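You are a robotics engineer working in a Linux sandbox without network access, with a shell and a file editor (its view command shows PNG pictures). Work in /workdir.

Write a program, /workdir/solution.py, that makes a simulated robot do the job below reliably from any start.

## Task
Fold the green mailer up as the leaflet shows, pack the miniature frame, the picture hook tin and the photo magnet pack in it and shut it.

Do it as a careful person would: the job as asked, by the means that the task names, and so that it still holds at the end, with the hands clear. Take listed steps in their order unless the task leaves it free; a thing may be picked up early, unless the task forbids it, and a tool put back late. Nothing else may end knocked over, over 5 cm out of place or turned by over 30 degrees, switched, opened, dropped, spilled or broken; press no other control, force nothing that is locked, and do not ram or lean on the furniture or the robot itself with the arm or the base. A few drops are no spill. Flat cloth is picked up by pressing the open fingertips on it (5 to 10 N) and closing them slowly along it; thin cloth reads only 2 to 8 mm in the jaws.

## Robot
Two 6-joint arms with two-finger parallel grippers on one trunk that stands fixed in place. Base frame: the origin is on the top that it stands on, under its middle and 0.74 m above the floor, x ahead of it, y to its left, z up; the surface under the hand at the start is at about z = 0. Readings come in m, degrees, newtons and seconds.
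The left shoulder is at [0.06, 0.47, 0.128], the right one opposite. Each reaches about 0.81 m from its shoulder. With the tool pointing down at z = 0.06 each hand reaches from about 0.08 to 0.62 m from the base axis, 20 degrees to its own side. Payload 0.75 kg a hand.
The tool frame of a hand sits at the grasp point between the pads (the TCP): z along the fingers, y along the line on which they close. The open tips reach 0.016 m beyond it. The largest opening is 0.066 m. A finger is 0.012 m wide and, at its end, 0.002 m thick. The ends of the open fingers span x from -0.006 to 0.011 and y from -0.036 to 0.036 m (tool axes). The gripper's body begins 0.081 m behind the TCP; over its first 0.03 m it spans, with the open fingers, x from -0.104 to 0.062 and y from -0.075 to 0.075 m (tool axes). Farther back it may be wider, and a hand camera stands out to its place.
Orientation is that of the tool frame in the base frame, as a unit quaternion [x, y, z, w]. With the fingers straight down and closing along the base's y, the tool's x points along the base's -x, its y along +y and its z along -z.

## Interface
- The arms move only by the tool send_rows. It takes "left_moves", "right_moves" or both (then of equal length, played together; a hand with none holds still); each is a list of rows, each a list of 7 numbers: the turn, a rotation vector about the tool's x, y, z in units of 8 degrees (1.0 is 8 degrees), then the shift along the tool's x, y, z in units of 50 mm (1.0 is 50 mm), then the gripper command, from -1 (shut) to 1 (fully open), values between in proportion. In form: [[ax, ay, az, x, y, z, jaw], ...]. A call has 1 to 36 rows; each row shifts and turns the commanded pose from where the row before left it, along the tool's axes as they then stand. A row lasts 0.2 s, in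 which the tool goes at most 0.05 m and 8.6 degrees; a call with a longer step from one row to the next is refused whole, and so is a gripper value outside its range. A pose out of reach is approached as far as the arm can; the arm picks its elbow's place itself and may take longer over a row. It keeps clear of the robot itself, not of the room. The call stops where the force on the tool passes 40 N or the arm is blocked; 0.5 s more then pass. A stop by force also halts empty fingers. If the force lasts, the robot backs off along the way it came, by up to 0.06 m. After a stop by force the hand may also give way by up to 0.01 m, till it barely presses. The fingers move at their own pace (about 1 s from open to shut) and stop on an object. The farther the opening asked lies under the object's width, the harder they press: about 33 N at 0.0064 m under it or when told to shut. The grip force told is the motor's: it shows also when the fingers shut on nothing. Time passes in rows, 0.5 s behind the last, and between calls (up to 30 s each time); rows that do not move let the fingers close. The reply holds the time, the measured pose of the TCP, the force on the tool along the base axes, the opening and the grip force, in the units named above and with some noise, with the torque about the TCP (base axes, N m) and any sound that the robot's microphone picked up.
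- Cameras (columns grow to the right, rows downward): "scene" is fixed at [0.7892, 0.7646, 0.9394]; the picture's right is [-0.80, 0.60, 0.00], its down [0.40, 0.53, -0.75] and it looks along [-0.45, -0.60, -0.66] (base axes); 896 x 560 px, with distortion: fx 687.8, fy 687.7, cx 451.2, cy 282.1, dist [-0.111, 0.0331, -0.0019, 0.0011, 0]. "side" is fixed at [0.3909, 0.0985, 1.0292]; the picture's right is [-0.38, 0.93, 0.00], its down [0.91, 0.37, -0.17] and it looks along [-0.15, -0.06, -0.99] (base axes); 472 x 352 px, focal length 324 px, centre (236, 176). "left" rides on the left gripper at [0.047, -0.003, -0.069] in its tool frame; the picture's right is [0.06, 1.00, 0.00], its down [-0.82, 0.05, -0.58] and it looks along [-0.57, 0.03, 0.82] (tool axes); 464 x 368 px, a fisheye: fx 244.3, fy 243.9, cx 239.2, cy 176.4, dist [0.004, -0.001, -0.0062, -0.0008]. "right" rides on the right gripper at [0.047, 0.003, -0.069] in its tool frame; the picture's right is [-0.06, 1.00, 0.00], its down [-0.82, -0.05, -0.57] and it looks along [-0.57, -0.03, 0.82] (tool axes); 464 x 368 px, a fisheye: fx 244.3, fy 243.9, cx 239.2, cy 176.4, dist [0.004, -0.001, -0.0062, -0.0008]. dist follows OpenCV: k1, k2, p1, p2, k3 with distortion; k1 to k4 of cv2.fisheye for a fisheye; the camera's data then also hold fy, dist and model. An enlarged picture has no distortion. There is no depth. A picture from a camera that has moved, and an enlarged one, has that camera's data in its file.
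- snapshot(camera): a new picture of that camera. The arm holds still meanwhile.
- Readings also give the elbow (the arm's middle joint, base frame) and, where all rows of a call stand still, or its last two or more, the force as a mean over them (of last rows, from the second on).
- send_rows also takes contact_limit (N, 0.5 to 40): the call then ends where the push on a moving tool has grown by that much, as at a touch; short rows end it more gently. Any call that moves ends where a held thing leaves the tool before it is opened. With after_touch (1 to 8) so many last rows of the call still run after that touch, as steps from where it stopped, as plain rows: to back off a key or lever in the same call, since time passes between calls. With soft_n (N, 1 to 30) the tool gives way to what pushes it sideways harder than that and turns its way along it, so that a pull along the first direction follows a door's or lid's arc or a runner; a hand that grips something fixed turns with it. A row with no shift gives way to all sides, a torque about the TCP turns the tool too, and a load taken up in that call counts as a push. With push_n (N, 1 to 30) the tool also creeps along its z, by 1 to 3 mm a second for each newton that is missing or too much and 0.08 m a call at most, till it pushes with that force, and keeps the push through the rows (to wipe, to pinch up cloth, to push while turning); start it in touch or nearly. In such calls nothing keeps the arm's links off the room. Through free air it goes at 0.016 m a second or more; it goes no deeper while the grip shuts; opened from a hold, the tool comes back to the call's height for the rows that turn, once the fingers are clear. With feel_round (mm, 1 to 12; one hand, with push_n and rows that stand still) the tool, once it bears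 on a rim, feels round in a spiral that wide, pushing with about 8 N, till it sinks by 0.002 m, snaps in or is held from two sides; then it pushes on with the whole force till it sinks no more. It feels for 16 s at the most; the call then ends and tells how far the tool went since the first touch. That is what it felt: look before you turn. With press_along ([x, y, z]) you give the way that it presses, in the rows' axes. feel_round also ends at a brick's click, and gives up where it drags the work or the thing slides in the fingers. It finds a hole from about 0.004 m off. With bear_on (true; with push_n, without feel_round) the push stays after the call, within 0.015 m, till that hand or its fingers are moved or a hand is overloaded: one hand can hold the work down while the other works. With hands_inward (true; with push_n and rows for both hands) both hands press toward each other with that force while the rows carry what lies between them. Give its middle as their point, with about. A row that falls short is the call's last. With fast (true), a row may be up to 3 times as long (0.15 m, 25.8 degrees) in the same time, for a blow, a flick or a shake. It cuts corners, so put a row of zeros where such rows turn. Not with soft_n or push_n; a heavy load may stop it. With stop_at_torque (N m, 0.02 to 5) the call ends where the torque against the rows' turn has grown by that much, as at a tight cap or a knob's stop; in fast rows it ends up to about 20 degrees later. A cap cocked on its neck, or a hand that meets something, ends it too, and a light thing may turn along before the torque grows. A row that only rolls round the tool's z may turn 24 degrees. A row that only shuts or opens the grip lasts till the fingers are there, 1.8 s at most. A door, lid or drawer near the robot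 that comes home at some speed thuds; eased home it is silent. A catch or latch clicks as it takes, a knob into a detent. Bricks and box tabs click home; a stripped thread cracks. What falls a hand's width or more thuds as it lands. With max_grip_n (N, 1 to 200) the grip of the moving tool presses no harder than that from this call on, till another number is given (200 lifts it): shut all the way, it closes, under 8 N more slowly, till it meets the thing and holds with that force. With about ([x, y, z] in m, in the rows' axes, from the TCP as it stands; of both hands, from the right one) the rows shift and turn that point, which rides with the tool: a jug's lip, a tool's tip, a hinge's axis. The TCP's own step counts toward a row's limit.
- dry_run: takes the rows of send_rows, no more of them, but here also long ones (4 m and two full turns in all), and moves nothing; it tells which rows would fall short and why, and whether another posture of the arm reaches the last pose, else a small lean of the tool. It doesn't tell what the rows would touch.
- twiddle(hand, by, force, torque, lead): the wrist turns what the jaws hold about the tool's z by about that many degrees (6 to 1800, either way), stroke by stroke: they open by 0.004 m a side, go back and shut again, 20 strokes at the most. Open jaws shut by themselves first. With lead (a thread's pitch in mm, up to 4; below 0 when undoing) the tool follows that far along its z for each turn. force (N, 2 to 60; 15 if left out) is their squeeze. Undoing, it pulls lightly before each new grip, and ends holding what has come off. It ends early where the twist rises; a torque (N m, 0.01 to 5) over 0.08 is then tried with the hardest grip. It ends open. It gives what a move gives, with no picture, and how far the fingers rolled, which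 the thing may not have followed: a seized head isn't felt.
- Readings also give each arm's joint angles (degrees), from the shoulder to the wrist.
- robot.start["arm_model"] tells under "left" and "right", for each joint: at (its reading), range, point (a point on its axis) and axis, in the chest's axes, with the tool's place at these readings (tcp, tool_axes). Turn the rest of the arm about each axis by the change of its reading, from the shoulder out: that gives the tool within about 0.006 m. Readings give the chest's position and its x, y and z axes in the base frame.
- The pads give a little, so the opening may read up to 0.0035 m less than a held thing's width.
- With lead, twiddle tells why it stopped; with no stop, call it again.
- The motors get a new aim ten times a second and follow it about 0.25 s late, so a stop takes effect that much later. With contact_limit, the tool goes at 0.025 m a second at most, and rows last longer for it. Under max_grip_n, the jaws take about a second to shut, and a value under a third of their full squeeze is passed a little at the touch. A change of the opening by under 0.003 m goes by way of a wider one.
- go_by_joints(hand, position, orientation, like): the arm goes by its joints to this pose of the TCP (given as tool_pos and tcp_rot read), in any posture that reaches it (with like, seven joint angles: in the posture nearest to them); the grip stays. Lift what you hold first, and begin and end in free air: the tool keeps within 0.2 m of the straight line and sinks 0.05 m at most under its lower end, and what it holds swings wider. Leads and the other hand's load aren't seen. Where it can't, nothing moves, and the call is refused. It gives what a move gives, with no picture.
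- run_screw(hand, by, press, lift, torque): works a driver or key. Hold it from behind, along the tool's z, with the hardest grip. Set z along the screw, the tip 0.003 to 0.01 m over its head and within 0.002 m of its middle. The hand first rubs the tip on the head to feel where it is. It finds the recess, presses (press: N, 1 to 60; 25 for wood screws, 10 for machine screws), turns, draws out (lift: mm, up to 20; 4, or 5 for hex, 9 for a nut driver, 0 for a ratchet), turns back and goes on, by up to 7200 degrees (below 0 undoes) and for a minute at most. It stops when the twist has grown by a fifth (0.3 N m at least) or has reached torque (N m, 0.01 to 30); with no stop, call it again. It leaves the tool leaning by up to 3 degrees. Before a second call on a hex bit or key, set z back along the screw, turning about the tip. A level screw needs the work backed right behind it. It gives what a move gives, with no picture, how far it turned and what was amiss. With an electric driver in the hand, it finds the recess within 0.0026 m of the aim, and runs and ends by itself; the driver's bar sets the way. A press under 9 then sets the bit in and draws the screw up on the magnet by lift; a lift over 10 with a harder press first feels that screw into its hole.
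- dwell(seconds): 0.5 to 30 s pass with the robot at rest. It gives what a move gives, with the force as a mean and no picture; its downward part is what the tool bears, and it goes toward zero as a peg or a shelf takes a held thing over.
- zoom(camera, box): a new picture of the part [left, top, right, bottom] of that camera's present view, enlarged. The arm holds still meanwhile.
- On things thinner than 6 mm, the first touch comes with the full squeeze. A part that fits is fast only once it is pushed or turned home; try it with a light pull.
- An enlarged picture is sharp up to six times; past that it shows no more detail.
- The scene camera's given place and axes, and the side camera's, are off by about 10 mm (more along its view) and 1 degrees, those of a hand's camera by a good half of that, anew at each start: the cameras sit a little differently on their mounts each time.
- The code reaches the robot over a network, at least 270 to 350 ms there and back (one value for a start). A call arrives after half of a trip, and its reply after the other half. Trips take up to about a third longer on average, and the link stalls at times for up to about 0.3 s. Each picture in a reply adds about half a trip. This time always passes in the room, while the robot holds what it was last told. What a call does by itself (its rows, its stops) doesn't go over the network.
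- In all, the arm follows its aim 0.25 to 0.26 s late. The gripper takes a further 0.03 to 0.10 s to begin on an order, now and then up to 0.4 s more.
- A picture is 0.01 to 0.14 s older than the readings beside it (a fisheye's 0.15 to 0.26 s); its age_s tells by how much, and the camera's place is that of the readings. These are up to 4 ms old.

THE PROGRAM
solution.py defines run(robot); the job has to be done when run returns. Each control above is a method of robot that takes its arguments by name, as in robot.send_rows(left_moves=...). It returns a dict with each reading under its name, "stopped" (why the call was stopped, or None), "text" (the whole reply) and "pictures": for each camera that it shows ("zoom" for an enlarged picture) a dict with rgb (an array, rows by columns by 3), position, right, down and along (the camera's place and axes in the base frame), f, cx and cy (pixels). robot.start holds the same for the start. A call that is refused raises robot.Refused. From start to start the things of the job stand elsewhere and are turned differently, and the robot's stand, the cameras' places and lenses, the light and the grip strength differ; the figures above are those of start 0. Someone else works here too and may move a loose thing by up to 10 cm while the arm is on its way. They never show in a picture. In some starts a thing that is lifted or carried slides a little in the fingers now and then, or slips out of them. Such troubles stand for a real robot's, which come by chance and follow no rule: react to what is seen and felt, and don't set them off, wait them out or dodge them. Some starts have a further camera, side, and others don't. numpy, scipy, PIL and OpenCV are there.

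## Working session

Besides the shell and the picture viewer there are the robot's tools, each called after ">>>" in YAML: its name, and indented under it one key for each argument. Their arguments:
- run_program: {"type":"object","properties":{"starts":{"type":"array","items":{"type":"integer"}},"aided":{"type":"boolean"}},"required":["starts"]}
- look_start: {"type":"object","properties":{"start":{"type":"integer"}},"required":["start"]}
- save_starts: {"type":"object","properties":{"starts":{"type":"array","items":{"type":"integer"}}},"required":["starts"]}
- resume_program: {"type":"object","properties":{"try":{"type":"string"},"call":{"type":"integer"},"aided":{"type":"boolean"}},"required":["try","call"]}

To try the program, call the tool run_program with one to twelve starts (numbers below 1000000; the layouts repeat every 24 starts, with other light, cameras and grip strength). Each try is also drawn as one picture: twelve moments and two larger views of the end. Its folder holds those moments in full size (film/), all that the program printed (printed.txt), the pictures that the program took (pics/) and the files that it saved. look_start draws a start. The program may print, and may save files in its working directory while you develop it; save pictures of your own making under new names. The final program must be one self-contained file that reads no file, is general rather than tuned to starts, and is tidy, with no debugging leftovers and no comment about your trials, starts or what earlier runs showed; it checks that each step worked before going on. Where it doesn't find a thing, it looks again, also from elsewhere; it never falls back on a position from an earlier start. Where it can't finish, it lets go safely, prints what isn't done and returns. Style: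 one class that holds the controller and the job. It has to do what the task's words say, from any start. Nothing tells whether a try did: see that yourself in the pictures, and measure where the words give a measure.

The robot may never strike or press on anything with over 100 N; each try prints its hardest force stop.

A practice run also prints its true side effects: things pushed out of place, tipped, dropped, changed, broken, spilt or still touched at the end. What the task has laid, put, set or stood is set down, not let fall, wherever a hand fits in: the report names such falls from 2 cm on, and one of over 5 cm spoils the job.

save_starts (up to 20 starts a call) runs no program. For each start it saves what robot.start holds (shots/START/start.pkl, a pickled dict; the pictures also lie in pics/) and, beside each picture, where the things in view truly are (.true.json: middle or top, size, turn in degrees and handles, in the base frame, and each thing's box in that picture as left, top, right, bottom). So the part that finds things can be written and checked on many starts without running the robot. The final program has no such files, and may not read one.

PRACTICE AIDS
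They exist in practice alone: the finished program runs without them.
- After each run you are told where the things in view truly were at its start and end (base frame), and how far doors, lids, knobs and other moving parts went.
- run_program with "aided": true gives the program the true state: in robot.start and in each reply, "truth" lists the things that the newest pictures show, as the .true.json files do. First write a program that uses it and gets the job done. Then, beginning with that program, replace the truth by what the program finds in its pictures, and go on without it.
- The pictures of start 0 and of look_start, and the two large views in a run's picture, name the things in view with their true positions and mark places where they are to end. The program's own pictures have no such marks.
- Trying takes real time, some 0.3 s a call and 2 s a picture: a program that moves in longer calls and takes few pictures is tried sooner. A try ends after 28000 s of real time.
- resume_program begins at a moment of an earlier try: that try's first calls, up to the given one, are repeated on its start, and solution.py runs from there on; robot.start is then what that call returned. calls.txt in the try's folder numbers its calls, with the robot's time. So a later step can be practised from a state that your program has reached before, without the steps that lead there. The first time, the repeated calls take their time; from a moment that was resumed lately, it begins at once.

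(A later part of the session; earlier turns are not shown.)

```bash
cd /workdir && echo S14; awk '/^== 5/,/TROUBLE/' runs/072_start14/log.txt | tail -7 | cut -c1-150; grep -E "^L.*fold_ear|fold_ear:1217|check_fold" runs/072_start14/log.txt | cut -c1-150; echo S8; awk '/^== 13/,/TROUBLE/' runs/072_start8/log.txt | cut -c1-150; echo S1; awk '/^== 13/,/TROUBLE/' runs/072_start1/log.txt | cut -c1-150; echo S16;  head -12 runs/073_start16/log.txt | cut -c1-150
```

```text
S14
L316 crease_side:1309 sl 414/23/84 err [3.6 2.6 0.4] slack [0.8] o+:41(90?) t+:6(2) i+:2(2) 
 m317 roll_side:1321 L[14,94,102] e[0,5,-2] F[-4,11,0] w65.4 t+=25 i+=14
 m318 roll_side:1323 L[14,74,69] e[0,1,1] F[-5,10,1] w65.7 t+=68 i+=19
 m319 roll_side:1330 L[14,74,67] e[0,-5,25] F[-7,20,19] w64.6 t+=69 i+=23
  STOP roll_side:1331 stopped in row 4 (left hand): the force on the tool passed its limit at 40 N (the readings are from after the 
 m320 roll_side:1331 L[16,68,70] e[0,0,0] F[4,-6,2] w60.4 o+=88
TROUBLE RuntimeError('the inner wall of a side did not go down') ['<lambda>:1655', 'roll_side:1334']
L219 fold_ears:1271 sl 463/15/83 err [4.  1.4 0.5] slack [0.7]  
L229 check_fold:1229 sl 418/29/93 err [3.6 1.6 0.1] slack [1.4] F:95(95) fe+:11(10) 
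L270 fold_ears:1271 sl 432/10/82 err [4.  1.1 0.7] slack [1.2] fe+:-2(10) 
L280 check_fold:1229 sl 427/37/98 err [3.6 1.7 0.1] slack [1.5] F:96(95) fe+:18(19) 
L287 check_fold:1229 sl 404/25/87 err [ 3.5  1.6 -0.1] slack [1.1] F:93(92) 
L297 check_fold:1229 sl 411/12/70 err [4.4 1.9 0.4] slack [0.7] B:88(90) 
S8
== 13 shutting the lid
L520 free_box:1385 slr 254/14/90 err [-0.6  1.9 -0.6] slack [0.9, 0.1]  
 m522 shut:1583 L[-96,156,104] e[4,6,-6] F[-2,-5,-2] w0.0 
L525 shut:1584 slr 289/35/121 err [ 1.5  1.5 -0.9] slack [0.5, 0.1]  
 m526 shut:1585 L[-72,-6,61] e[0,-1,3] F[-1,6,2] w0.0 
 m527 shut:1586 L[-62,-12,58] e[-4,-2,0] F[-1,6,2] w0.0 box[273,15,2]
L530 shut:1587 slr 217/21/160 err [ 1.2  1.5 -0.6] slack [1.0, 0.1] lid:-2(-0) tuck:54(51?) 
 m531 lead_tuck_in:1570 R[-76,-36,254] e[-1,-1,-9] F[-2,-8,-4] w66.1 
 m532 lead_tuck_in:1571 R[-70,-23,226] e[-1,-1,-1] F[-1,1,3] w66.1 
 m533 lead_tuck_in:1576 R[22,-13,130] e[5,2,10] F[-1,-2,4] w63.5 i-=96 B=91 lid=41 tuck=93 box[274,16,2]
 m534 lead_tuck_in:1576 R[22,-16,111] e[10,1,9] F[-1,-4,2] w53.2 lid=52 tuck=109 box[271,16,2]
  STOP lead_tuck_in:1576 stopped in row 1 (right hand): the held thing left the tool; the commanded pose is now the measured one
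 m535 lead_tuck_in:1576 R[23,-16,112] e[0,0,0] F[-4,-6,-1] w53.2 
 m536 shut:1597 R[39,-14,82] e[-1,1,10] F[-1,-4,26] w66.1 lid=87 tuck=36 box[272,17,2]
 m537 shut:1600 R[38,-15,89] e[0,0,0] F[3,4,-2] w66.1 lid=81 tuck=49
 m538 shut:1601 R[37,-164,171] e[-1,1,-3] F[5,6,0] w66.1 | L[-90,138,123] e[0,0,-5] F[0,-6,-1] w0.0 
 m540 park:898 L[2,429,220] e[1,-4,0] F[-4,1,-4] w66.1 lid=51 tuck=52
 m541 shut:1604 R[20,-201,130] e[0,-1,0] F[6,6,0] w66.1 
L544 shut:1605 slr 296/31/80 err [ 0.2  0.  -0.4] slack [1.1, 1.2] lid:49(51) tuck:51(52) 
 m545 park:898 R[-21,-464,221] e[-1,2,1] F[1,1,-5] w66.1 
TROUBLE RuntimeError('the lid did not stay shut') ['shut:1608']
S1
== 13 shutting the lid
L628 free_box:1385 sl 343/19/83 err [ 3.3 -4.5 -0.2] slack [0.2]  
 m630 shut:1583 L[-96,156,105] e[4,6,-5] F[-3,-7,-2] w0.0 
L632 shut:1584 sl 360/38/112 err [ 3.7 -4.2 -0.5] slack [1.1]  
 m633 shut:1585 L[-71,-6,60] e[1,-1,2] F[0,6,2] w0.0 
 m634 shut:1586 L[-62,-11,58] e[-4,-1,0] F[-1,7,2] w0.0 box[273,19,2]
L636 shut:1587 sl 283/18/116 err [ 3.5 -3.9  0.3] slack [0.6] lid:-2(-1) tuck:52(50?) 
 m637 lead_tuck_in:1570 R[-75,-36,256] e[1,0,-9] F[-2,-7,-4] w66.1 
 m638 lead_tuck_in:1571 R[-70,-22,227] e[0,0,-1] F[1,0,3] w66.1 
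 m639 lead_tuck_in:1576 R[22,-14,128] e[4,1,8] F[-6,-7,2] w63.3 B=91 lid=42 tuck=94 box[273,19,3]
 m640 lead_tuck_in:1576 R[22,-17,111] e[10,-1,9] F[-4,-6,2] w53.2 lid=54 tuck=107 box[270,19,2]
 m641 lead_tuck_in:1576 R[25,-15,91] e[10,-1,10] F[-6,-7,2] w57.0 lid=65 tuck=109 box[269,20,2]
 m642 shut:1597 R[41,-14,78] e[0,1,6] F[1,2,14] w66.1 F=85 lid=91 tuck=88 box[270,20,2]
 m643 shut:1600 R[44,-16,93] e[6,-1,4] F[1,3,-4] w65.8 
 m644 shut:1601 R[40,-164,177] e[1,1,3] F[6,6,0] w65.8 | L[-93,138,125] e[-2,-1,-3] F[0,-6,-2] w0.0 
 m646 park:898 L[8,430,220] e[2,-5,0] F[-5,1,-4] w66.1 
 m647 shut:1604 R[21,-201,131] e[1,-1,1] F[6,5,0] w65.8 
L650 shut:1605 slr 445/23/61 err [ 3.6 -4.2 -0.2] slack [0.3, 1.0] lid:82(91) tuck:79(88) 
 m651 park:898 R[-23,-464,220] e[0,2,0] F[0,1,-3] w65.8 
TROUBLE RuntimeError('the lid did not stay shut') ['shut:1608']
S16
== 13 shutting the lid
L518 free_box:1385 slr 401/18/115 err [-2.5 -2.9 -1. ] slack [0.5, 0.1]  
 m520 shut:1583 L[-97,157,105] e[3,7,-5] F[-3,5,1] w0.0 tuck=56
L523 shut:1584 slr 452/36/141 err [-2.2 -2.8 -1. ] slack [0.8, 0.0]  
 m524 shut:1585 L[-71,-5,57] e[1,0,-1] F[-2,6,2] w0.0 
 m525 shut:1586 L[-61,-11,59] e[-3,-1,1] F[-4,6,3] w0.0 box[283,-2,-6]
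L528 shut:1587 slr 353/33/151 err [-2.1 -2.6 -0.7] slack [0.7, 0.0] lid:2(-1) tuck:55(56?) 
 m529 lead_tuck_in:1570 R[-68,-34,252] e[-1,2,-9] F[-1,-9,-4] w65.8 
 m530 lead_tuck_in:1571 R[-61,-23,224] e[-1,-1,-1] F[0,1,4] w65.8 
 m531 lead_tuck_in:1576 R[48,-21,135] e[30,-6,15] F[8,4,10] w66.1 B=89 lid=72 tuck=31 box[279,-7,-8] tilt13
 m532 lead_tuck_in:1576 R[52,-21,111] e[47,-12,13] F[6,-9,6] w57.7 lid=84 tuck=37 box[274,-7,-7] tilt17
 m533 lead_tuck_in:1576 R[56,-17,93] e[44,-11,14] F[4,-12,6] w56.8 lid=87 tuck=45 box[273,-6,-6] tilt14
```

```bash
cd /workdir; wc -l dev/src/*.py; cat dev/extra.py; cat dev/mk2.py; ls runs | tail -20
```

```text
  309 dev/src/a_head.py
  370 dev/src/b_see.py
  220 dev/src/c_move.py
  772 dev/src/d_job.py
    4 dev/src/e_run.py
 1675 total
def probe(s,on_lid):
    if s.robot.start['time']<1: return
    def note(t): log('PROBE',t,round(s.reading['time']),'lid',s.ta.get('lid'),'tuck',s.ta.get('tuck'))
    def wait(t): s.call('dwell',seconds=t); note(f'waited {t}')
    note('pressed')
    for hold in (0,0,20,0):
        s.move({'right':on_lid(76,0)},speed=6); s.move({'right':on_lid(66,0)},speed=20); note('released'); wait(5); wait(15)
        s.move({'right':[on_lid(86,0),on_lid(92,0,3)]},speed=50,hold=2); note('pressed')
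        if hold: wait(hold)
DevPacker.probe=probe
def insist(s,hand,path,**k):
    if where().startswith('roll_side') or 'roll_side' in [x.function for x in inspect.stack(0)[1:2]]:
        kind=int(s.robot.start['right_tool_pos'][0]*1e4)%3
        if not getattr(s,'provoked',0) and (kind==0 and hand=='left' or kind==1 and hand=='right' and len(path)==1):
            s.provoked=1; raise RuntimeError('provoked')
    return MailerPacker.insist(s,hand,path,**k)
DevPacker.insist=insist
"mk2.py first last [runprefix]: dev build;  mk2.py final"
import sys,pickle,glob,base64
src=''.join(open(f).read() for f in sorted(glob.glob('/workdir/dev/src/*.py')))
if sys.argv[1]=='final':
    open('/workdir/solution.py','w').write(''.join(l for l in src.splitlines(True) if '#DEV' not in l)); sys.exit()
first,last=int(sys.argv[1]),int(sys.argv[2]); st='STATES={}\n'
if first:
    S={}
    for d in sum((glob.glob(f'/workdir/runs/{p}*') for p in sys.argv[3:]),[]):
        n,b=pickle.load(open(d+'/marks.pkl','rb'))[first]; print(d.split('/')[-1],'call',n); st=f'STATE_={base64.b64encode(b)!r}\n'
dev=open('/workdir/dev/devrun.py').read()
open('/workdir/solution.py','w').write(src+f'NSRC={src.count(chr(10))}; FIRST_={first}; LAST={last}; SAVE=1\n'+dev+open('/workdir/dev/extra.py').read()+st+('STATE=base64.b64decode(STATE_)\n' if first else 'STATE=None\n'))
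070_start10
070_start14
070_start16
070_start2
070_start4
070_start5
070_start7
071_start10
071_start14
071_start16
071_start2
071_start20
071_start4
072_start1
072_start11
072_start14
072_start20
072_start6
072_start8
073_start16
```

```bash
cd /workdir; cat dev/src/a_head.py dev/src/c_move.py
```

```text
"""Folds the green mailer up, packs three things in it and shuts it.

Lengths are in mm, angles in degrees, forces in N. The mailer's own frame lies under the middle of its base, with
X toward the front wall, Y toward the left arm and Z up. A jointed model of the card is fitted to the pictures:
it gives the mailer's place and the angle of each crease, and the flat blank serves to calibrate arms and cameras.
"""
from collections import namedtuple
from contextlib import suppress
from functools import partial

import cv2
import numpy as np
from scipy.spatial.transform import Rotation

Pose = namedtuple('Pose', 'tip axes jaw force', defaults=(0, np.zeros(3)))
Camera = namedtuple('Camera', 'place axes twists')
Fit = namedtuple('Fit', 'state hits misses stray')

HANDS = ('left', 'right')
SIDE = {'left': 1, 'right': -1}
HAND_AT = {1: 'left', -1: 'right'}
SUFFIX = {1: '+', -1: '-'}
UP = np.array([0., 0., 1.])

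UPPER_ARM, FOREARM, HAND_LENGTH, TIP = 305.9, 300., 215., 15.
JOINT_LOW = np.array([-175, -104, 14, -175, -105, -175])
JOINT_HIGH = np.array([175, 70, 178, 175, 126, 175])
JOINT_STIFFNESS = np.array([43, 265, 227, 10, 37, 10.4]) * 1000     # N mm per radian
OPEN = 66
TWO_LAYERS = 3.4    # shut jaws read less than this on one layer of card, and more on two

# Length, width and colour of the things to pack, in their order.
THINGS = {'miniature frame': (72, 54, 'white'), 'picture hook tin': (52, 52, 'red'),
          'photo magnet pack': (74, 50, 'blue')}
THING_HEIGHT = 16
THING_TOP = 21

# Fingertip x, y, z and tool tilt, azimuth and roll from which the left hand looks at the blank to calibrate.
TOUR = ((310, 60, 190, 5, 0, 0), (260, 70, 110, 60, 150, -90), (260, 120, 80, 30, 180, 180), (230, -10, 70, 30, 120, 30),
        (320, 30, 70, 15, 30, 90), (330, 140, 90, 60, 30, -30), (300, 30, 80, 60, 30, -120), (350, 40, 90, 60, 60, -150),
        (250, 30, 70, 45, 150, -60))
# Places and azimuths from which the left hand looks for a thing that the scene camera does not show.
LOOKOUTS = ((260, 330, 230, -35), (140, 240, 230, -70), (330, 430, 230, -10))


def unit(vector):
    vector = np.asarray(vector, float)
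    return vector / (np.linalg.norm(vector, axis=-1, keepdims=True) + 1e-9)


def sin(angle):
    return np.sin(np.radians(angle))


def cos(angle):
    return np.cos(np.radians(angle))


def bearing(vector):
    return np.degrees(np.arctan2(vector[1], vector[0]))


def wrap(angle, period=360):
    return (angle + period / 2) % period - period / 2


def rx(angle):
    return np.array([[1, 0, 0], [0, cos(angle), -sin(angle)], [0, sin(angle), cos(angle)]])


def ry(angle):
    return np.array([[cos(angle), 0, sin(angle)], [0, 1, 0], [-sin(angle), 0, cos(angle)]])


def rz(angle):
    return np.array([[cos(angle), -sin(angle), 0], [sin(angle), cos(angle), 0], [0, 0, 1]])


def rotation(vector):
    return Rotation.from_rotvec(vector, degrees=True).as_matrix()


def turn_between(start, end):
    return Rotation.from_matrix(start.T @ end).as_rotvec(degrees=True)


def tool(tilt, toward, roll=0):
    """Tool axes with the wrist leaning toward an azimuth; at roll 0 the jaws close in the plane of the lean."""
    return rz(toward) @ ry(tilt) @ np.array([[0, 1, 0], [1, 0, 0], [0, 0, -1.]]) @ rz(roll)


def arc(outward, radius, angle):
    """The point of a flap at a radius from its hinge, when it is lifted by an angle."""
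    return radius * (cos(angle) * np.asarray(outward, float) + sin(angle) * UP)


def sweep(make, table, step=10):
    """Poses made from the rows of a table, filled in so that its first column changes by a step at most."""
    table = np.array(table, float)
    poses = [make(*table[0])]
    for start, end in zip(table, table[1:]):
        count = max(1, int(np.ceil(abs(end[0] - start[0]) / step)))
        poses += [make(*row) for row in np.linspace(start, end, count + 1)[1:]]
    return poses


def block(*ranges):
    return np.array(np.meshgrid(*ranges), float).reshape(3, -1).T


# The rail, the motor and the bracket of a hand, from its fingertips.
HAND_BODY = (block((-30, 30), (-78, 78), (-114, -65)), block((-35, 35), (-35, 35), (-215, -110)),
             block((-120, -30), (-27, 27), (-158, -110)))
OPEN_FINGERS = block((-15, 15), (-42, 42), (-65, 0))


def forward(hand, joints):
    """Fingertip point, tool axes, and a point and the axis of each joint."""
    side = SIDE[hand]
    shoulder = np.array([60, 470 * side, 128.])
    swung = rz(-side * joints[0])
    elbow = shoulder + UPPER_ARM * swung @ ry(joints[1] + 11.3)[:, 2]
    forearm = swung @ ry(joints[1] + joints[2])
    wrist = elbow + FOREARM * forearm[:, 2]
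    rolled = forearm @ rz(-side * joints[3])
    axes = rolled @ ry(joints[4]) @ rz(-side * joints[5])
    points = np.array([shoulder, shoulder, elbow, wrist, wrist, wrist])
    lines = np.array([-side * UP, swung[:, 1], swung[:, 1], -side * forearm[:, 2], rolled[:, 1], -side * axes[:, 2]])
    return wrist + HAND_LENGTH * axes[:, 2], axes, points, lines


def flip_wrist(joints):
    return wrap(joints * [1, 1, 1, 1, -1, 1] + [0, 0, 0, 180, 0, 180])


def inverse(hand, tip, axes, near=None):
    """Joint angles for a fingertip pose, on the wrist branch nearest to some given ones."""
    side = SIDE[hand]
    wrist = tip - HAND_LENGTH * axes[:, 2] - [60, 470 * side, 128]
    out, span = np.hypot(*wrist[:2]), np.linalg.norm(wrist)
    bend = np.degrees(np.arccos(min(1, (UPPER_ARM ** 2 + span ** 2 - FOREARM ** 2) / (2 * UPPER_ARM * span))))
    upper = bearing([wrist[2], out]) - bend
    fore = bearing([wrist[2] - UPPER_ARM * cos(upper), out - UPPER_ARM * sin(upper)])
    rest = (rz(bearing(wrist)) @ ry(fore)).T @ axes
    joints = np.array([-side * bearing(wrist), upper - 11.3, fore - upper + 11.3, -side * bearing(rest[:, 2]),
                       np.degrees(np.arccos(np.clip(rest[2, 2], -1, 1))), -side * bearing([-rest[2, 0], rest[2, 1]])])
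    if near is None:
        return joints
    return min((near + wrap(choice - near) for choice in (joints, flip_wrist(joints))),
               key=lambda choice: abs(choice - near).sum())


def lag(joints, way):
    """How far the soft joints rest from their aim, by weight and by friction against the way they last moved."""
    load = 6.3 * sin(joints[1] + 11.3) + 3.8 * sin(joints[1] + joints[2])
    friction = np.array([0.12, 0.247 + 0.079 * load, 0.47, 0.29, 0.22, 0.22])
    return np.array([0.07, 0.153 * load - 0.265, 0.08, -0.88, 0.11, 0.34]) - way * friction


def draw_blank():
    """Each panel of the flat blank: its parent, a point of its crease, the way it extends, and its outline."""
    def both(half):
        return half + [(x, -y) for x, y in half[::-1]]

    panels = {
        'base': (None, (0, 0), (1, 0), both([(-56.5, 93.2), (56.5, 93.2)])),
        'front': ('base', (56.5, 0), (1, 0), both([(56.5, 91.6), (127.5, 91.6), (127.5, 11), (121, 9), (116.5, 1)])),
        'back': ('base', (-56.5, 0), (-1, 0), both([(-56.5, 91.6), (-127.3, 91.6)])),
        'lid': ('back', (-127.3, 0), (-1, 0), both([(-127.3, 83), (-236, 83)])),
        'tuck': ('lid', (-236, 0), (-1, 0),
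                 both([(-236, 78), (-280, 78), (-287.5, 76.5), (-294, 72), (-298.5, 65.5), (-300, 58)]))}
    ear = [(59, 90), (59, 140), (63, 143.8), (109, 143.8), (123, 119), (125, 90)]
    wing = [(-229, 82), (-206.3, 145.5), (-175, 145.5), (-155.6, 129), (-143, 116), (-136, 105.5), (-130.5, 92),
            (-129.5, 82)]
    inner = [(54, 171.2), (51, 242.5), (41, 242.5), (40, 245.5), (19, 245.5), (18, 242.5)]
    for side, sign in SUFFIX.items():
        for name, parent, crease, outline in (
                ('front ear', 'front', 90, ear),
                ('back ear', 'back', 90, [(-x, y) for x, y in ear]),
                ('wing', 'lid', 82, wing),
                ('outer', 'base', 93.2, [(-57.5, 93.2), (-57.5, 164.3), (57.5, 164.3), (57.5, 93.2)]),
                ('top', 'outer' + sign, 164.3, [(-56, 164.3), (-54, 171.2), (54, 171.2), (56, 164.3)]),
                ('inner', 'top' + sign, 171.2, inner + [(-x, y) for x, y in inner[::-1]])):
            panels[name + sign] = (parent, (0, side * crease), (0, side), [(x, side * y) for x, y in outline])
    return panels


BLANK = draw_blank()
PANELS = list(BLANK)
OUTLINES = [np.array(BLANK[name][3], float) for name in PANELS]
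PARENTS = [PANELS.index(BLANK[name][0] or 'base') for name in PANELS]
CREASE_POINTS = np.array([(*BLANK[name][1], 1.5) for name in PANELS])
CREASE_AXES = np.cross([(*BLANK[name][2], 0) for name in PANELS], UP)
SLOTS = [np.array([(-12, -2.5), (12, -2.5), (12, 2.5), (-12, 2.5)]) + (x, y)
         for x in (-29.5, 29.5) for y in (-87.7, 87.7)]

# The estimated state: the mailer's x, y and yaw, its creases, then the errors of each arm and camera.
CREASE = {name: 2 + index for index, name in enumerate(PANELS) if index}
CREASES = slice(3, 19)
ERRORS = {'left': slice(19, 31), 'right': slice(31, 43), 'scene': slice(43, 49)}
ERROR_SPREAD = np.array(([2.] * 6 + [6.] * 3 + [0.5] * 3) * 2 + [12.] * 3 + [1.] * 3)
STATE_SIZE = 49


def paint_blank():
    """The panels' numbers on a half-millimetre grid round the blank, with -1 where there is no card."""
    grid = np.zeros((1280, 1280), np.uint8)
    for number, outline in [*enumerate(OUTLINES, 1), *((0, slot) for slot in SLOTS)]:
        cv2.fillPoly(grid, [np.int32((outline + 319.75) * 32)], number, shift=4)
    return grid.astype(int) - 1


PANEL_GRID = paint_blank()


def panel_at(points):
    cells = np.clip((points[..., :2] + 320) * 2, 0, 1279).astype(int)
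    return PANEL_GRID[cells[..., 1], cells[..., 0]]


def sample_edges():
    """Points along all edges of the panels, with their panels and the ways out of the card."""
    rows = []
    for panel, outline, turn in [*((i, o, 1) for i, o in enumerate(OUTLINES)), *((0, slot, -1) for slot in SLOTS)]:
        turn *= np.sign(cv2.contourArea(np.float32(outline), True))
        for start, end in zip(outline, np.roll(outline, -1, 0)):
            length, along = np.linalg.norm(end - start), unit(end - start)
            count = int((length + 0.5) / 5)
            rows += [(panel, *(start + along * length * (i + 0.5) / count), 1.5, turn * along[1], -turn * along[0], 0)
                     for i in range(count)]
    rows = np.array(rows)
    return rows[:, 0].astype(int), rows[:, 1:4], rows[:, 4:]


def carried_by():
    """For each panel, which creases move it."""
    moved = np.eye(len(PANELS))
    for panel in range(1, len(PANELS)):
        moved[panel] += moved[PARENTS[panel]]
    return moved[:, 1:]


EDGE_PANELS, EDGE_POINTS, EDGE_OUTWARD = sample_edges()
EDGE_IS_CUT = panel_at(EDGE_POINTS + EDGE_OUTWARD) < 0
CARRIED_BY = carried_by()


def fold(state):
    """Axes and origins that take each panel from the flat blank to its place."""
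    turns = rotation(CREASE_AXES * np.r_[0, state[CREASES]][:, None])
    axes, origins = [rz(state[2])], [np.array([*state[:2], 0])]
    for parent, point, turn in zip(PARENTS[1:], CREASE_POINTS[1:], turns[1:]):
        origins.append(origins[parent] + axes[parent] @ (point - turn @ point))
        axes.append(axes[parent] @ turn)
    return np.array(axes), np.array(origins)


def folded(angles):
    """The same in the mailer's own frame, for given angles of creases, by the panels' names."""
    state = np.zeros(STATE_SIZE)
    state[[CREASE[name] for name in angles]] = list(angles.values())
    return dict(zip(PANELS, zip(*fold(state))))


def apply(axes, vectors):
    return np.einsum('nij,nj->ni', axes, vectors)


def turning(points, axes):
    """Twists (velocity of the origin, spin) for one degree about each of some lines."""
    return np.radians(np.c_[np.cross(points, axes), axes])


def shifting(axes):
    return np.c_[axes, np.zeros_like(axes)]


def card_distance(panels, eye, points):
    """How far the sight from an eye toward each point goes till it meets card."""
    axes, origins = panels
    start = np.einsum('pji,pj->pi', axes, eye - origins)[:, None]
    sight = unit(points - eye) @ axes
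    distance = (1.5 - start[..., 2]) / (sight[..., 2] + 1e-9)
    met = panel_at(start + sight * distance[..., None]) == np.arange(len(PANELS))[:, None]
    return np.where(met & (distance > 0), distance, np.inf).min(0)


def ramp(value, low, high):
    return np.clip((value - low) / (high - low), 0, 1)


def colours(rgb):
    """How much each pixel looks like each of the colours that matter; the robot is none of them."""
    red, green, blue = cv2.split(cv2.GaussianBlur(np.float32(rgb), (0, 0), 0.7))
    warmth, greenness = (red - blue) / (red + blue + 40), (green - red) / (green + red + 20)
    return {'card': ramp(greenness, 0.05, 0.13) * ramp(green - blue, -6, 2),
            'wood': np.maximum(ramp(warmth, 0.04, 0.09), ramp(red, 140, 170)) * ramp(-greenness, -0.04, -0.01),
            'red': ramp(-greenness, 0.2, 0.3),
            'blue': ramp(-warmth, 0.1, 0.2) * ramp(blue - green, 0, 10),
            'white': ramp(-warmth, -0.25, 0) * ramp(red, 50, 90) * ramp(-greenness, -0.1, -0.04),
            'tint': green - red,
            'light': np.log(red + green + 20)}


def sample(image, pixels):
    """An image's values at an array of pixel positions, zero outside it."""
    return cv2.remap(image, np.float32(np.clip(pixels - 0.5, -9, 9999)), None, cv2.INTER_LINEAR)


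    # The mailer's frame

    def to_base(self, point, box=None):
        box = self.state if box is None else box
        return rz(box[2]) @ point + [box[0], box[1], 0]

    def to_mailer(self, point):
        return rz(-self.state[2]) @ (point - [self.state[0], self.state[1], 0])

    def pose(self, point, axes, jaw=0, finger=0, force=(0, 0, 0), box=None):
        """A pose given in the mailer's frame; with `finger` 1 or -1, that fingertip is the one at the point."""
        turn = rz((self.state if box is None else box)[2])
        axes = turn @ axes
        return Pose(self.to_base(point, box) - axes[:, 1] * finger * jaw / 2, axes, jaw, turn @ force)

    def shifted(self, hand, shift, jaw=None):
        """The hand's present goal, shifted in the mailer's frame and without force."""
        goal = self.goal[hand]
        return Pose(goal.tip + rz(self.state[2]) @ shift, goal.axes, goal.jaw if jaw is None else jaw)

    # The arms

    def call(self, control, **arguments):
        try:
            reply = getattr(self.robot, control)(**arguments)
        except self.robot.Refused as refusal:
            raise RuntimeError(f'a move was refused ({refusal})') from refusal
        if 'time' in reply:
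            self.reading = reply
        return reply

    def read(self, hand):
        axes = Rotation.from_quat(self.reading[hand + '_tcp_rot']).as_matrix()
        return 1000 * np.array(self.reading[hand + '_tool_pos']) + TIP * axes[:, 2], axes

    def read_joints(self, hand):
        return inverse(hand, *self.read(hand), near=np.delete(self.reading[hand + '_joint angles'], 2))

    def offsets(self, hand):
        return self.state[ERRORS[hand]][:6]

    def joints(self, hand):
        return self.read_joints(hand) + self.offsets(hand)

    def here(self, hand):
        """Where the hand truly is."""
        return Pose(*forward(hand, self.joints(hand))[:2], self.goal[hand].jaw)

    def opening(self, hand):
        return 1000 * self.reading[hand + '_gripper_width']

    def settle(self, hand):
        """Work out, from where a free hand has come to rest, the command that holds it there."""
        self.sent[hand] = forward(hand, self.read_joints(hand) - lag(self.joints(hand), self.way[hand]))[:2]

    def anchor(self, hand):
        """Take the hand's present place as its goal, as after a stop."""
        self.goal[hand], self.aimed[hand], self.way[hand] = self.here(hand), self.joints(hand), np.zeros(6)
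        self.settle(hand)

    def check_reach(self, hand, path):
        joints = self.aimed[hand]
        for pose in path:
            joints = inverse(hand, pose.tip, pose.axes, joints)
            if (joints < JOINT_LOW).any() or (joints > JOINT_HIGH).any():
                raise RuntimeError(f'the {hand} arm cannot reach a pose')

    def command_for(self, hand, pose, steady):
        """The command that brings the soft arm to a pose and makes it exert the pose's force."""
        joints = inverse(hand, pose.tip, pose.axes, self.aimed[hand])
        if not steady:
            self.way[hand] = np.clip(self.way[hand] + (joints - self.aimed[hand]) / 0.08, -1, 1)
        self.aimed[hand] = joints
        _, _, points, lines = forward(hand, joints)
        wind_up = np.degrees((lines * np.cross(pose.tip - points, pose.force)).sum(1) / JOINT_STIFFNESS)
        return forward(hand, joints - self.offsets(hand) - lag(joints, self.way[hand]) + wind_up)[:2]

    def rows_to(self, commands, jaws):
        """The same number of rows for each hand, from the last commands to new ones."""
        steps = {}
        for hand, (tip, axes) in commands.items():
            old_tip, old_axes = self.sent[hand]
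            steps[hand] = (tip - old_tip - TIP * (axes - old_axes)[:, 2], turn_between(old_axes, axes))
        count = 1 + int(max(max(np.linalg.norm(shift) / 49.5, np.linalg.norm(turn) / 8.48)
                            for shift, turn in steps.values()))
        rows = {}
        for hand, (shift, turn) in steps.items():
            stages = [self.sent[hand][1] @ rotation(turn * i / count) for i in range(count)]
            rows[hand] = [np.r_[turn / 8 / count, axes.T @ shift / 50 / count, 2 * jaws[hand] / OPEN - 1].tolist()
                          for axes in stages]
            self.sent[hand] = commands[hand]
        return rows

    def move(self, paths, speed=180, spin=36, hold=0, steady=False):
        """Take hands through lists of poses, in step. A holding hand leans against the other hand's force.

        `steady` leaves the allowance for joint friction as it is, which keeps a fingertip on the table.
        """
        paths = {hand: path if isinstance(path, list) else [path] for hand, path in paths.items()}
        for hand, path in paths.items():
            self.check_reach(hand, path)
        if self.holder and self.holder[0] in paths:
            self.holder = None
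        holding = self.holder and self.holder[0]
        if holding:
            held = self.holder[1]
            paths[holding] = [held._replace(force=held.force - 0.6 * pose.force * [1, 1, 0])
                              for pose in paths[HAND_AT[-SIDE[holding]]]]
        rows = {hand: [] for hand in paths}
        for index in range(max(map(len, paths.values()))):
            legs = {hand: (self.goal[hand], path[min(index, len(path) - 1)]) for hand, path in paths.items()}
            turns = {hand: turn_between(start.axes, end.axes) for hand, (start, end) in legs.items()}
            seconds = max(max(np.linalg.norm(end.tip - start.tip) / speed, np.linalg.norm(turns[hand]) / spin)
                          for hand, (start, end) in legs.items())
            for part in np.linspace(0, 1, max(1, int(np.ceil(seconds / 0.2 - 1e-6))) + 1)[1:]:
                commands = {}
                for hand, (start, end) in legs.items():
                    between = Pose(start.tip + part * (end.tip - start.tip), start.axes @ rotation(part * turns[hand]),
                                   end.jaw, start.force + part * (end.force - start.force))
                    commands[hand] = self.command_for(hand, between, steady or hand == holding)
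                for hand, more in self.rows_to(commands, {hand: end.jaw for hand, (_, end) in legs.items()}).items():
                    rows[hand] += more
            self.goal.update({hand: end for hand, (_, end) in legs.items()})
        return self.play({hand: some + [[0.] * 6 + some[-1][6:]] * hold for hand, some in rows.items()})

    def play(self, rows):
        """Send rows. Returns why they stopped, if they did, and all that the robot told."""
        told = ''
        for first in range(0, max(map(len, rows.values())), 36):
            try:
                reply = self.call('send_rows', **{hand + '_moves': rows[hand][first:first + 36] for hand in rows})
            except RuntimeError:
                for hand in rows:
                    self.anchor(hand)
                raise
            told += reply['text']
            if reply['stopped'] or 'out of reach' in reply['text']:
                for hand in HANDS:
                    self.anchor(hand)
                return reply['stopped'] or 'out of reach', told
        return '', told

    def insist(self, hand, path, **options):
        """A move that goes on where card slipping out of the jaws has stopped it."""
        heard = ''
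        for _ in range(3):
            stopped, told = self.move({hand: path}, **options)
            heard += told
            if 'held thing' not in stopped:
                break
            path = path[-1:]
        return heard

    def fly(self, paths, **options):
        """A move that ends in free air."""
        if not self.move(paths, **options)[0]:
            for hand in paths:
                self.settle(hand)

    def go(self, goals):
        """A long move in free air: the fingertips go straight while the wrists turn as their joints would."""
        paths = {}
        for hand, goal in goals.items():
            start, end = self.aimed[hand], inverse(hand, goal.tip, goal.axes)
            if start[4] < 0:
                end = flip_wrist(end)
            parts = np.linspace(0, 1, int(abs(end - start).max() / 25) + 2)[1:]
            tip = self.goal[hand].tip
            paths[hand] = [Pose(tip + part * (goal.tip - tip), forward(hand, start + part * (end - start))[1], goal.jaw)
                           for part in parts]
        self.fly(paths, speed=220, spin=42)

    def swing_wrist(self, hand, pose, flipped):
        """Go by the joints to a pose, with the wrist bent the usual or the other way."""
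        joints = inverse(hand, pose.tip, pose.axes)
        if flipped:
            joints = flip_wrist(joints)
        tip, axes = forward(hand, joints - self.offsets(hand))[:2]
        target = {'position': ((tip - TIP * axes[:, 2]) / 1000).tolist(), 'like': np.insert(joints, 2, 0).tolist(),
                  'orientation': Rotation.from_matrix(axes).as_quat().tolist()}
        for _ in range(3):
            with suppress(RuntimeError):
                self.call('go_by_joints', hand=hand, **target)
                self.anchor(hand)
                return
            self.fly({hand: self.shifted(hand, (0, 35 * SIDE[hand], 20))})
        raise RuntimeError(f'the {hand} wrist found no way round')

    def land(self, poses, force):
        """Lower fingertips till they press on what lies under them."""
        self.move({hand: pose._replace(force=-force * UP) for hand, pose in poses.items()}, speed=40, hold=1)
        for hand in poses:
            goal = self.goal[hand]
            self.goal[hand] = goal._replace(tip=np.r_[goal.tip[:2], self.here(hand).tip[2]])

    def hold_on(self, hand, force):
        """From now on the hand holds the mailer down where it is."""
        self.holder = (hand, self.goal[hand]._replace(force=-force * UP))

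    def press_down(self, hand, spot, axes, force=10, over=50):
        """Hold the mailer down with a fingertip."""
        self.fly({hand: self.pose((*spot, over), axes)})
        self.move({hand: self.pose((*spot, 14), axes)})
        self.land({hand: self.pose((*spot, 5), axes)}, 7)
        self.hold_on(hand, force)

    def rise(self, hand, height):
        first = self.shifted(hand, 25 * UP)
        self.fly({hand: [first, first._replace(tip=np.r_[first.tip[:2], height])]})

    def park(self, *hands):
        """Take hands out of the way and out of the scene camera's sight of the mailer."""
        poses = {hand: Pose(np.array([265, 450 * SIDE[hand], 220]), tool(0, 90), OPEN) for hand in hands}
        poses = {hand: pose for hand, pose in poses.items() if np.linalg.norm(pose.tip - self.goal[hand].tip) > 15}
        for hand, pose in poses.items():
            if self.aimed[hand][4] < 0:
                self.swing_wrist(hand, pose._replace(tip=pose.tip - (0, 60 * SIDE[hand], 0)), False)
        if poses:
            self.go(poses)
```

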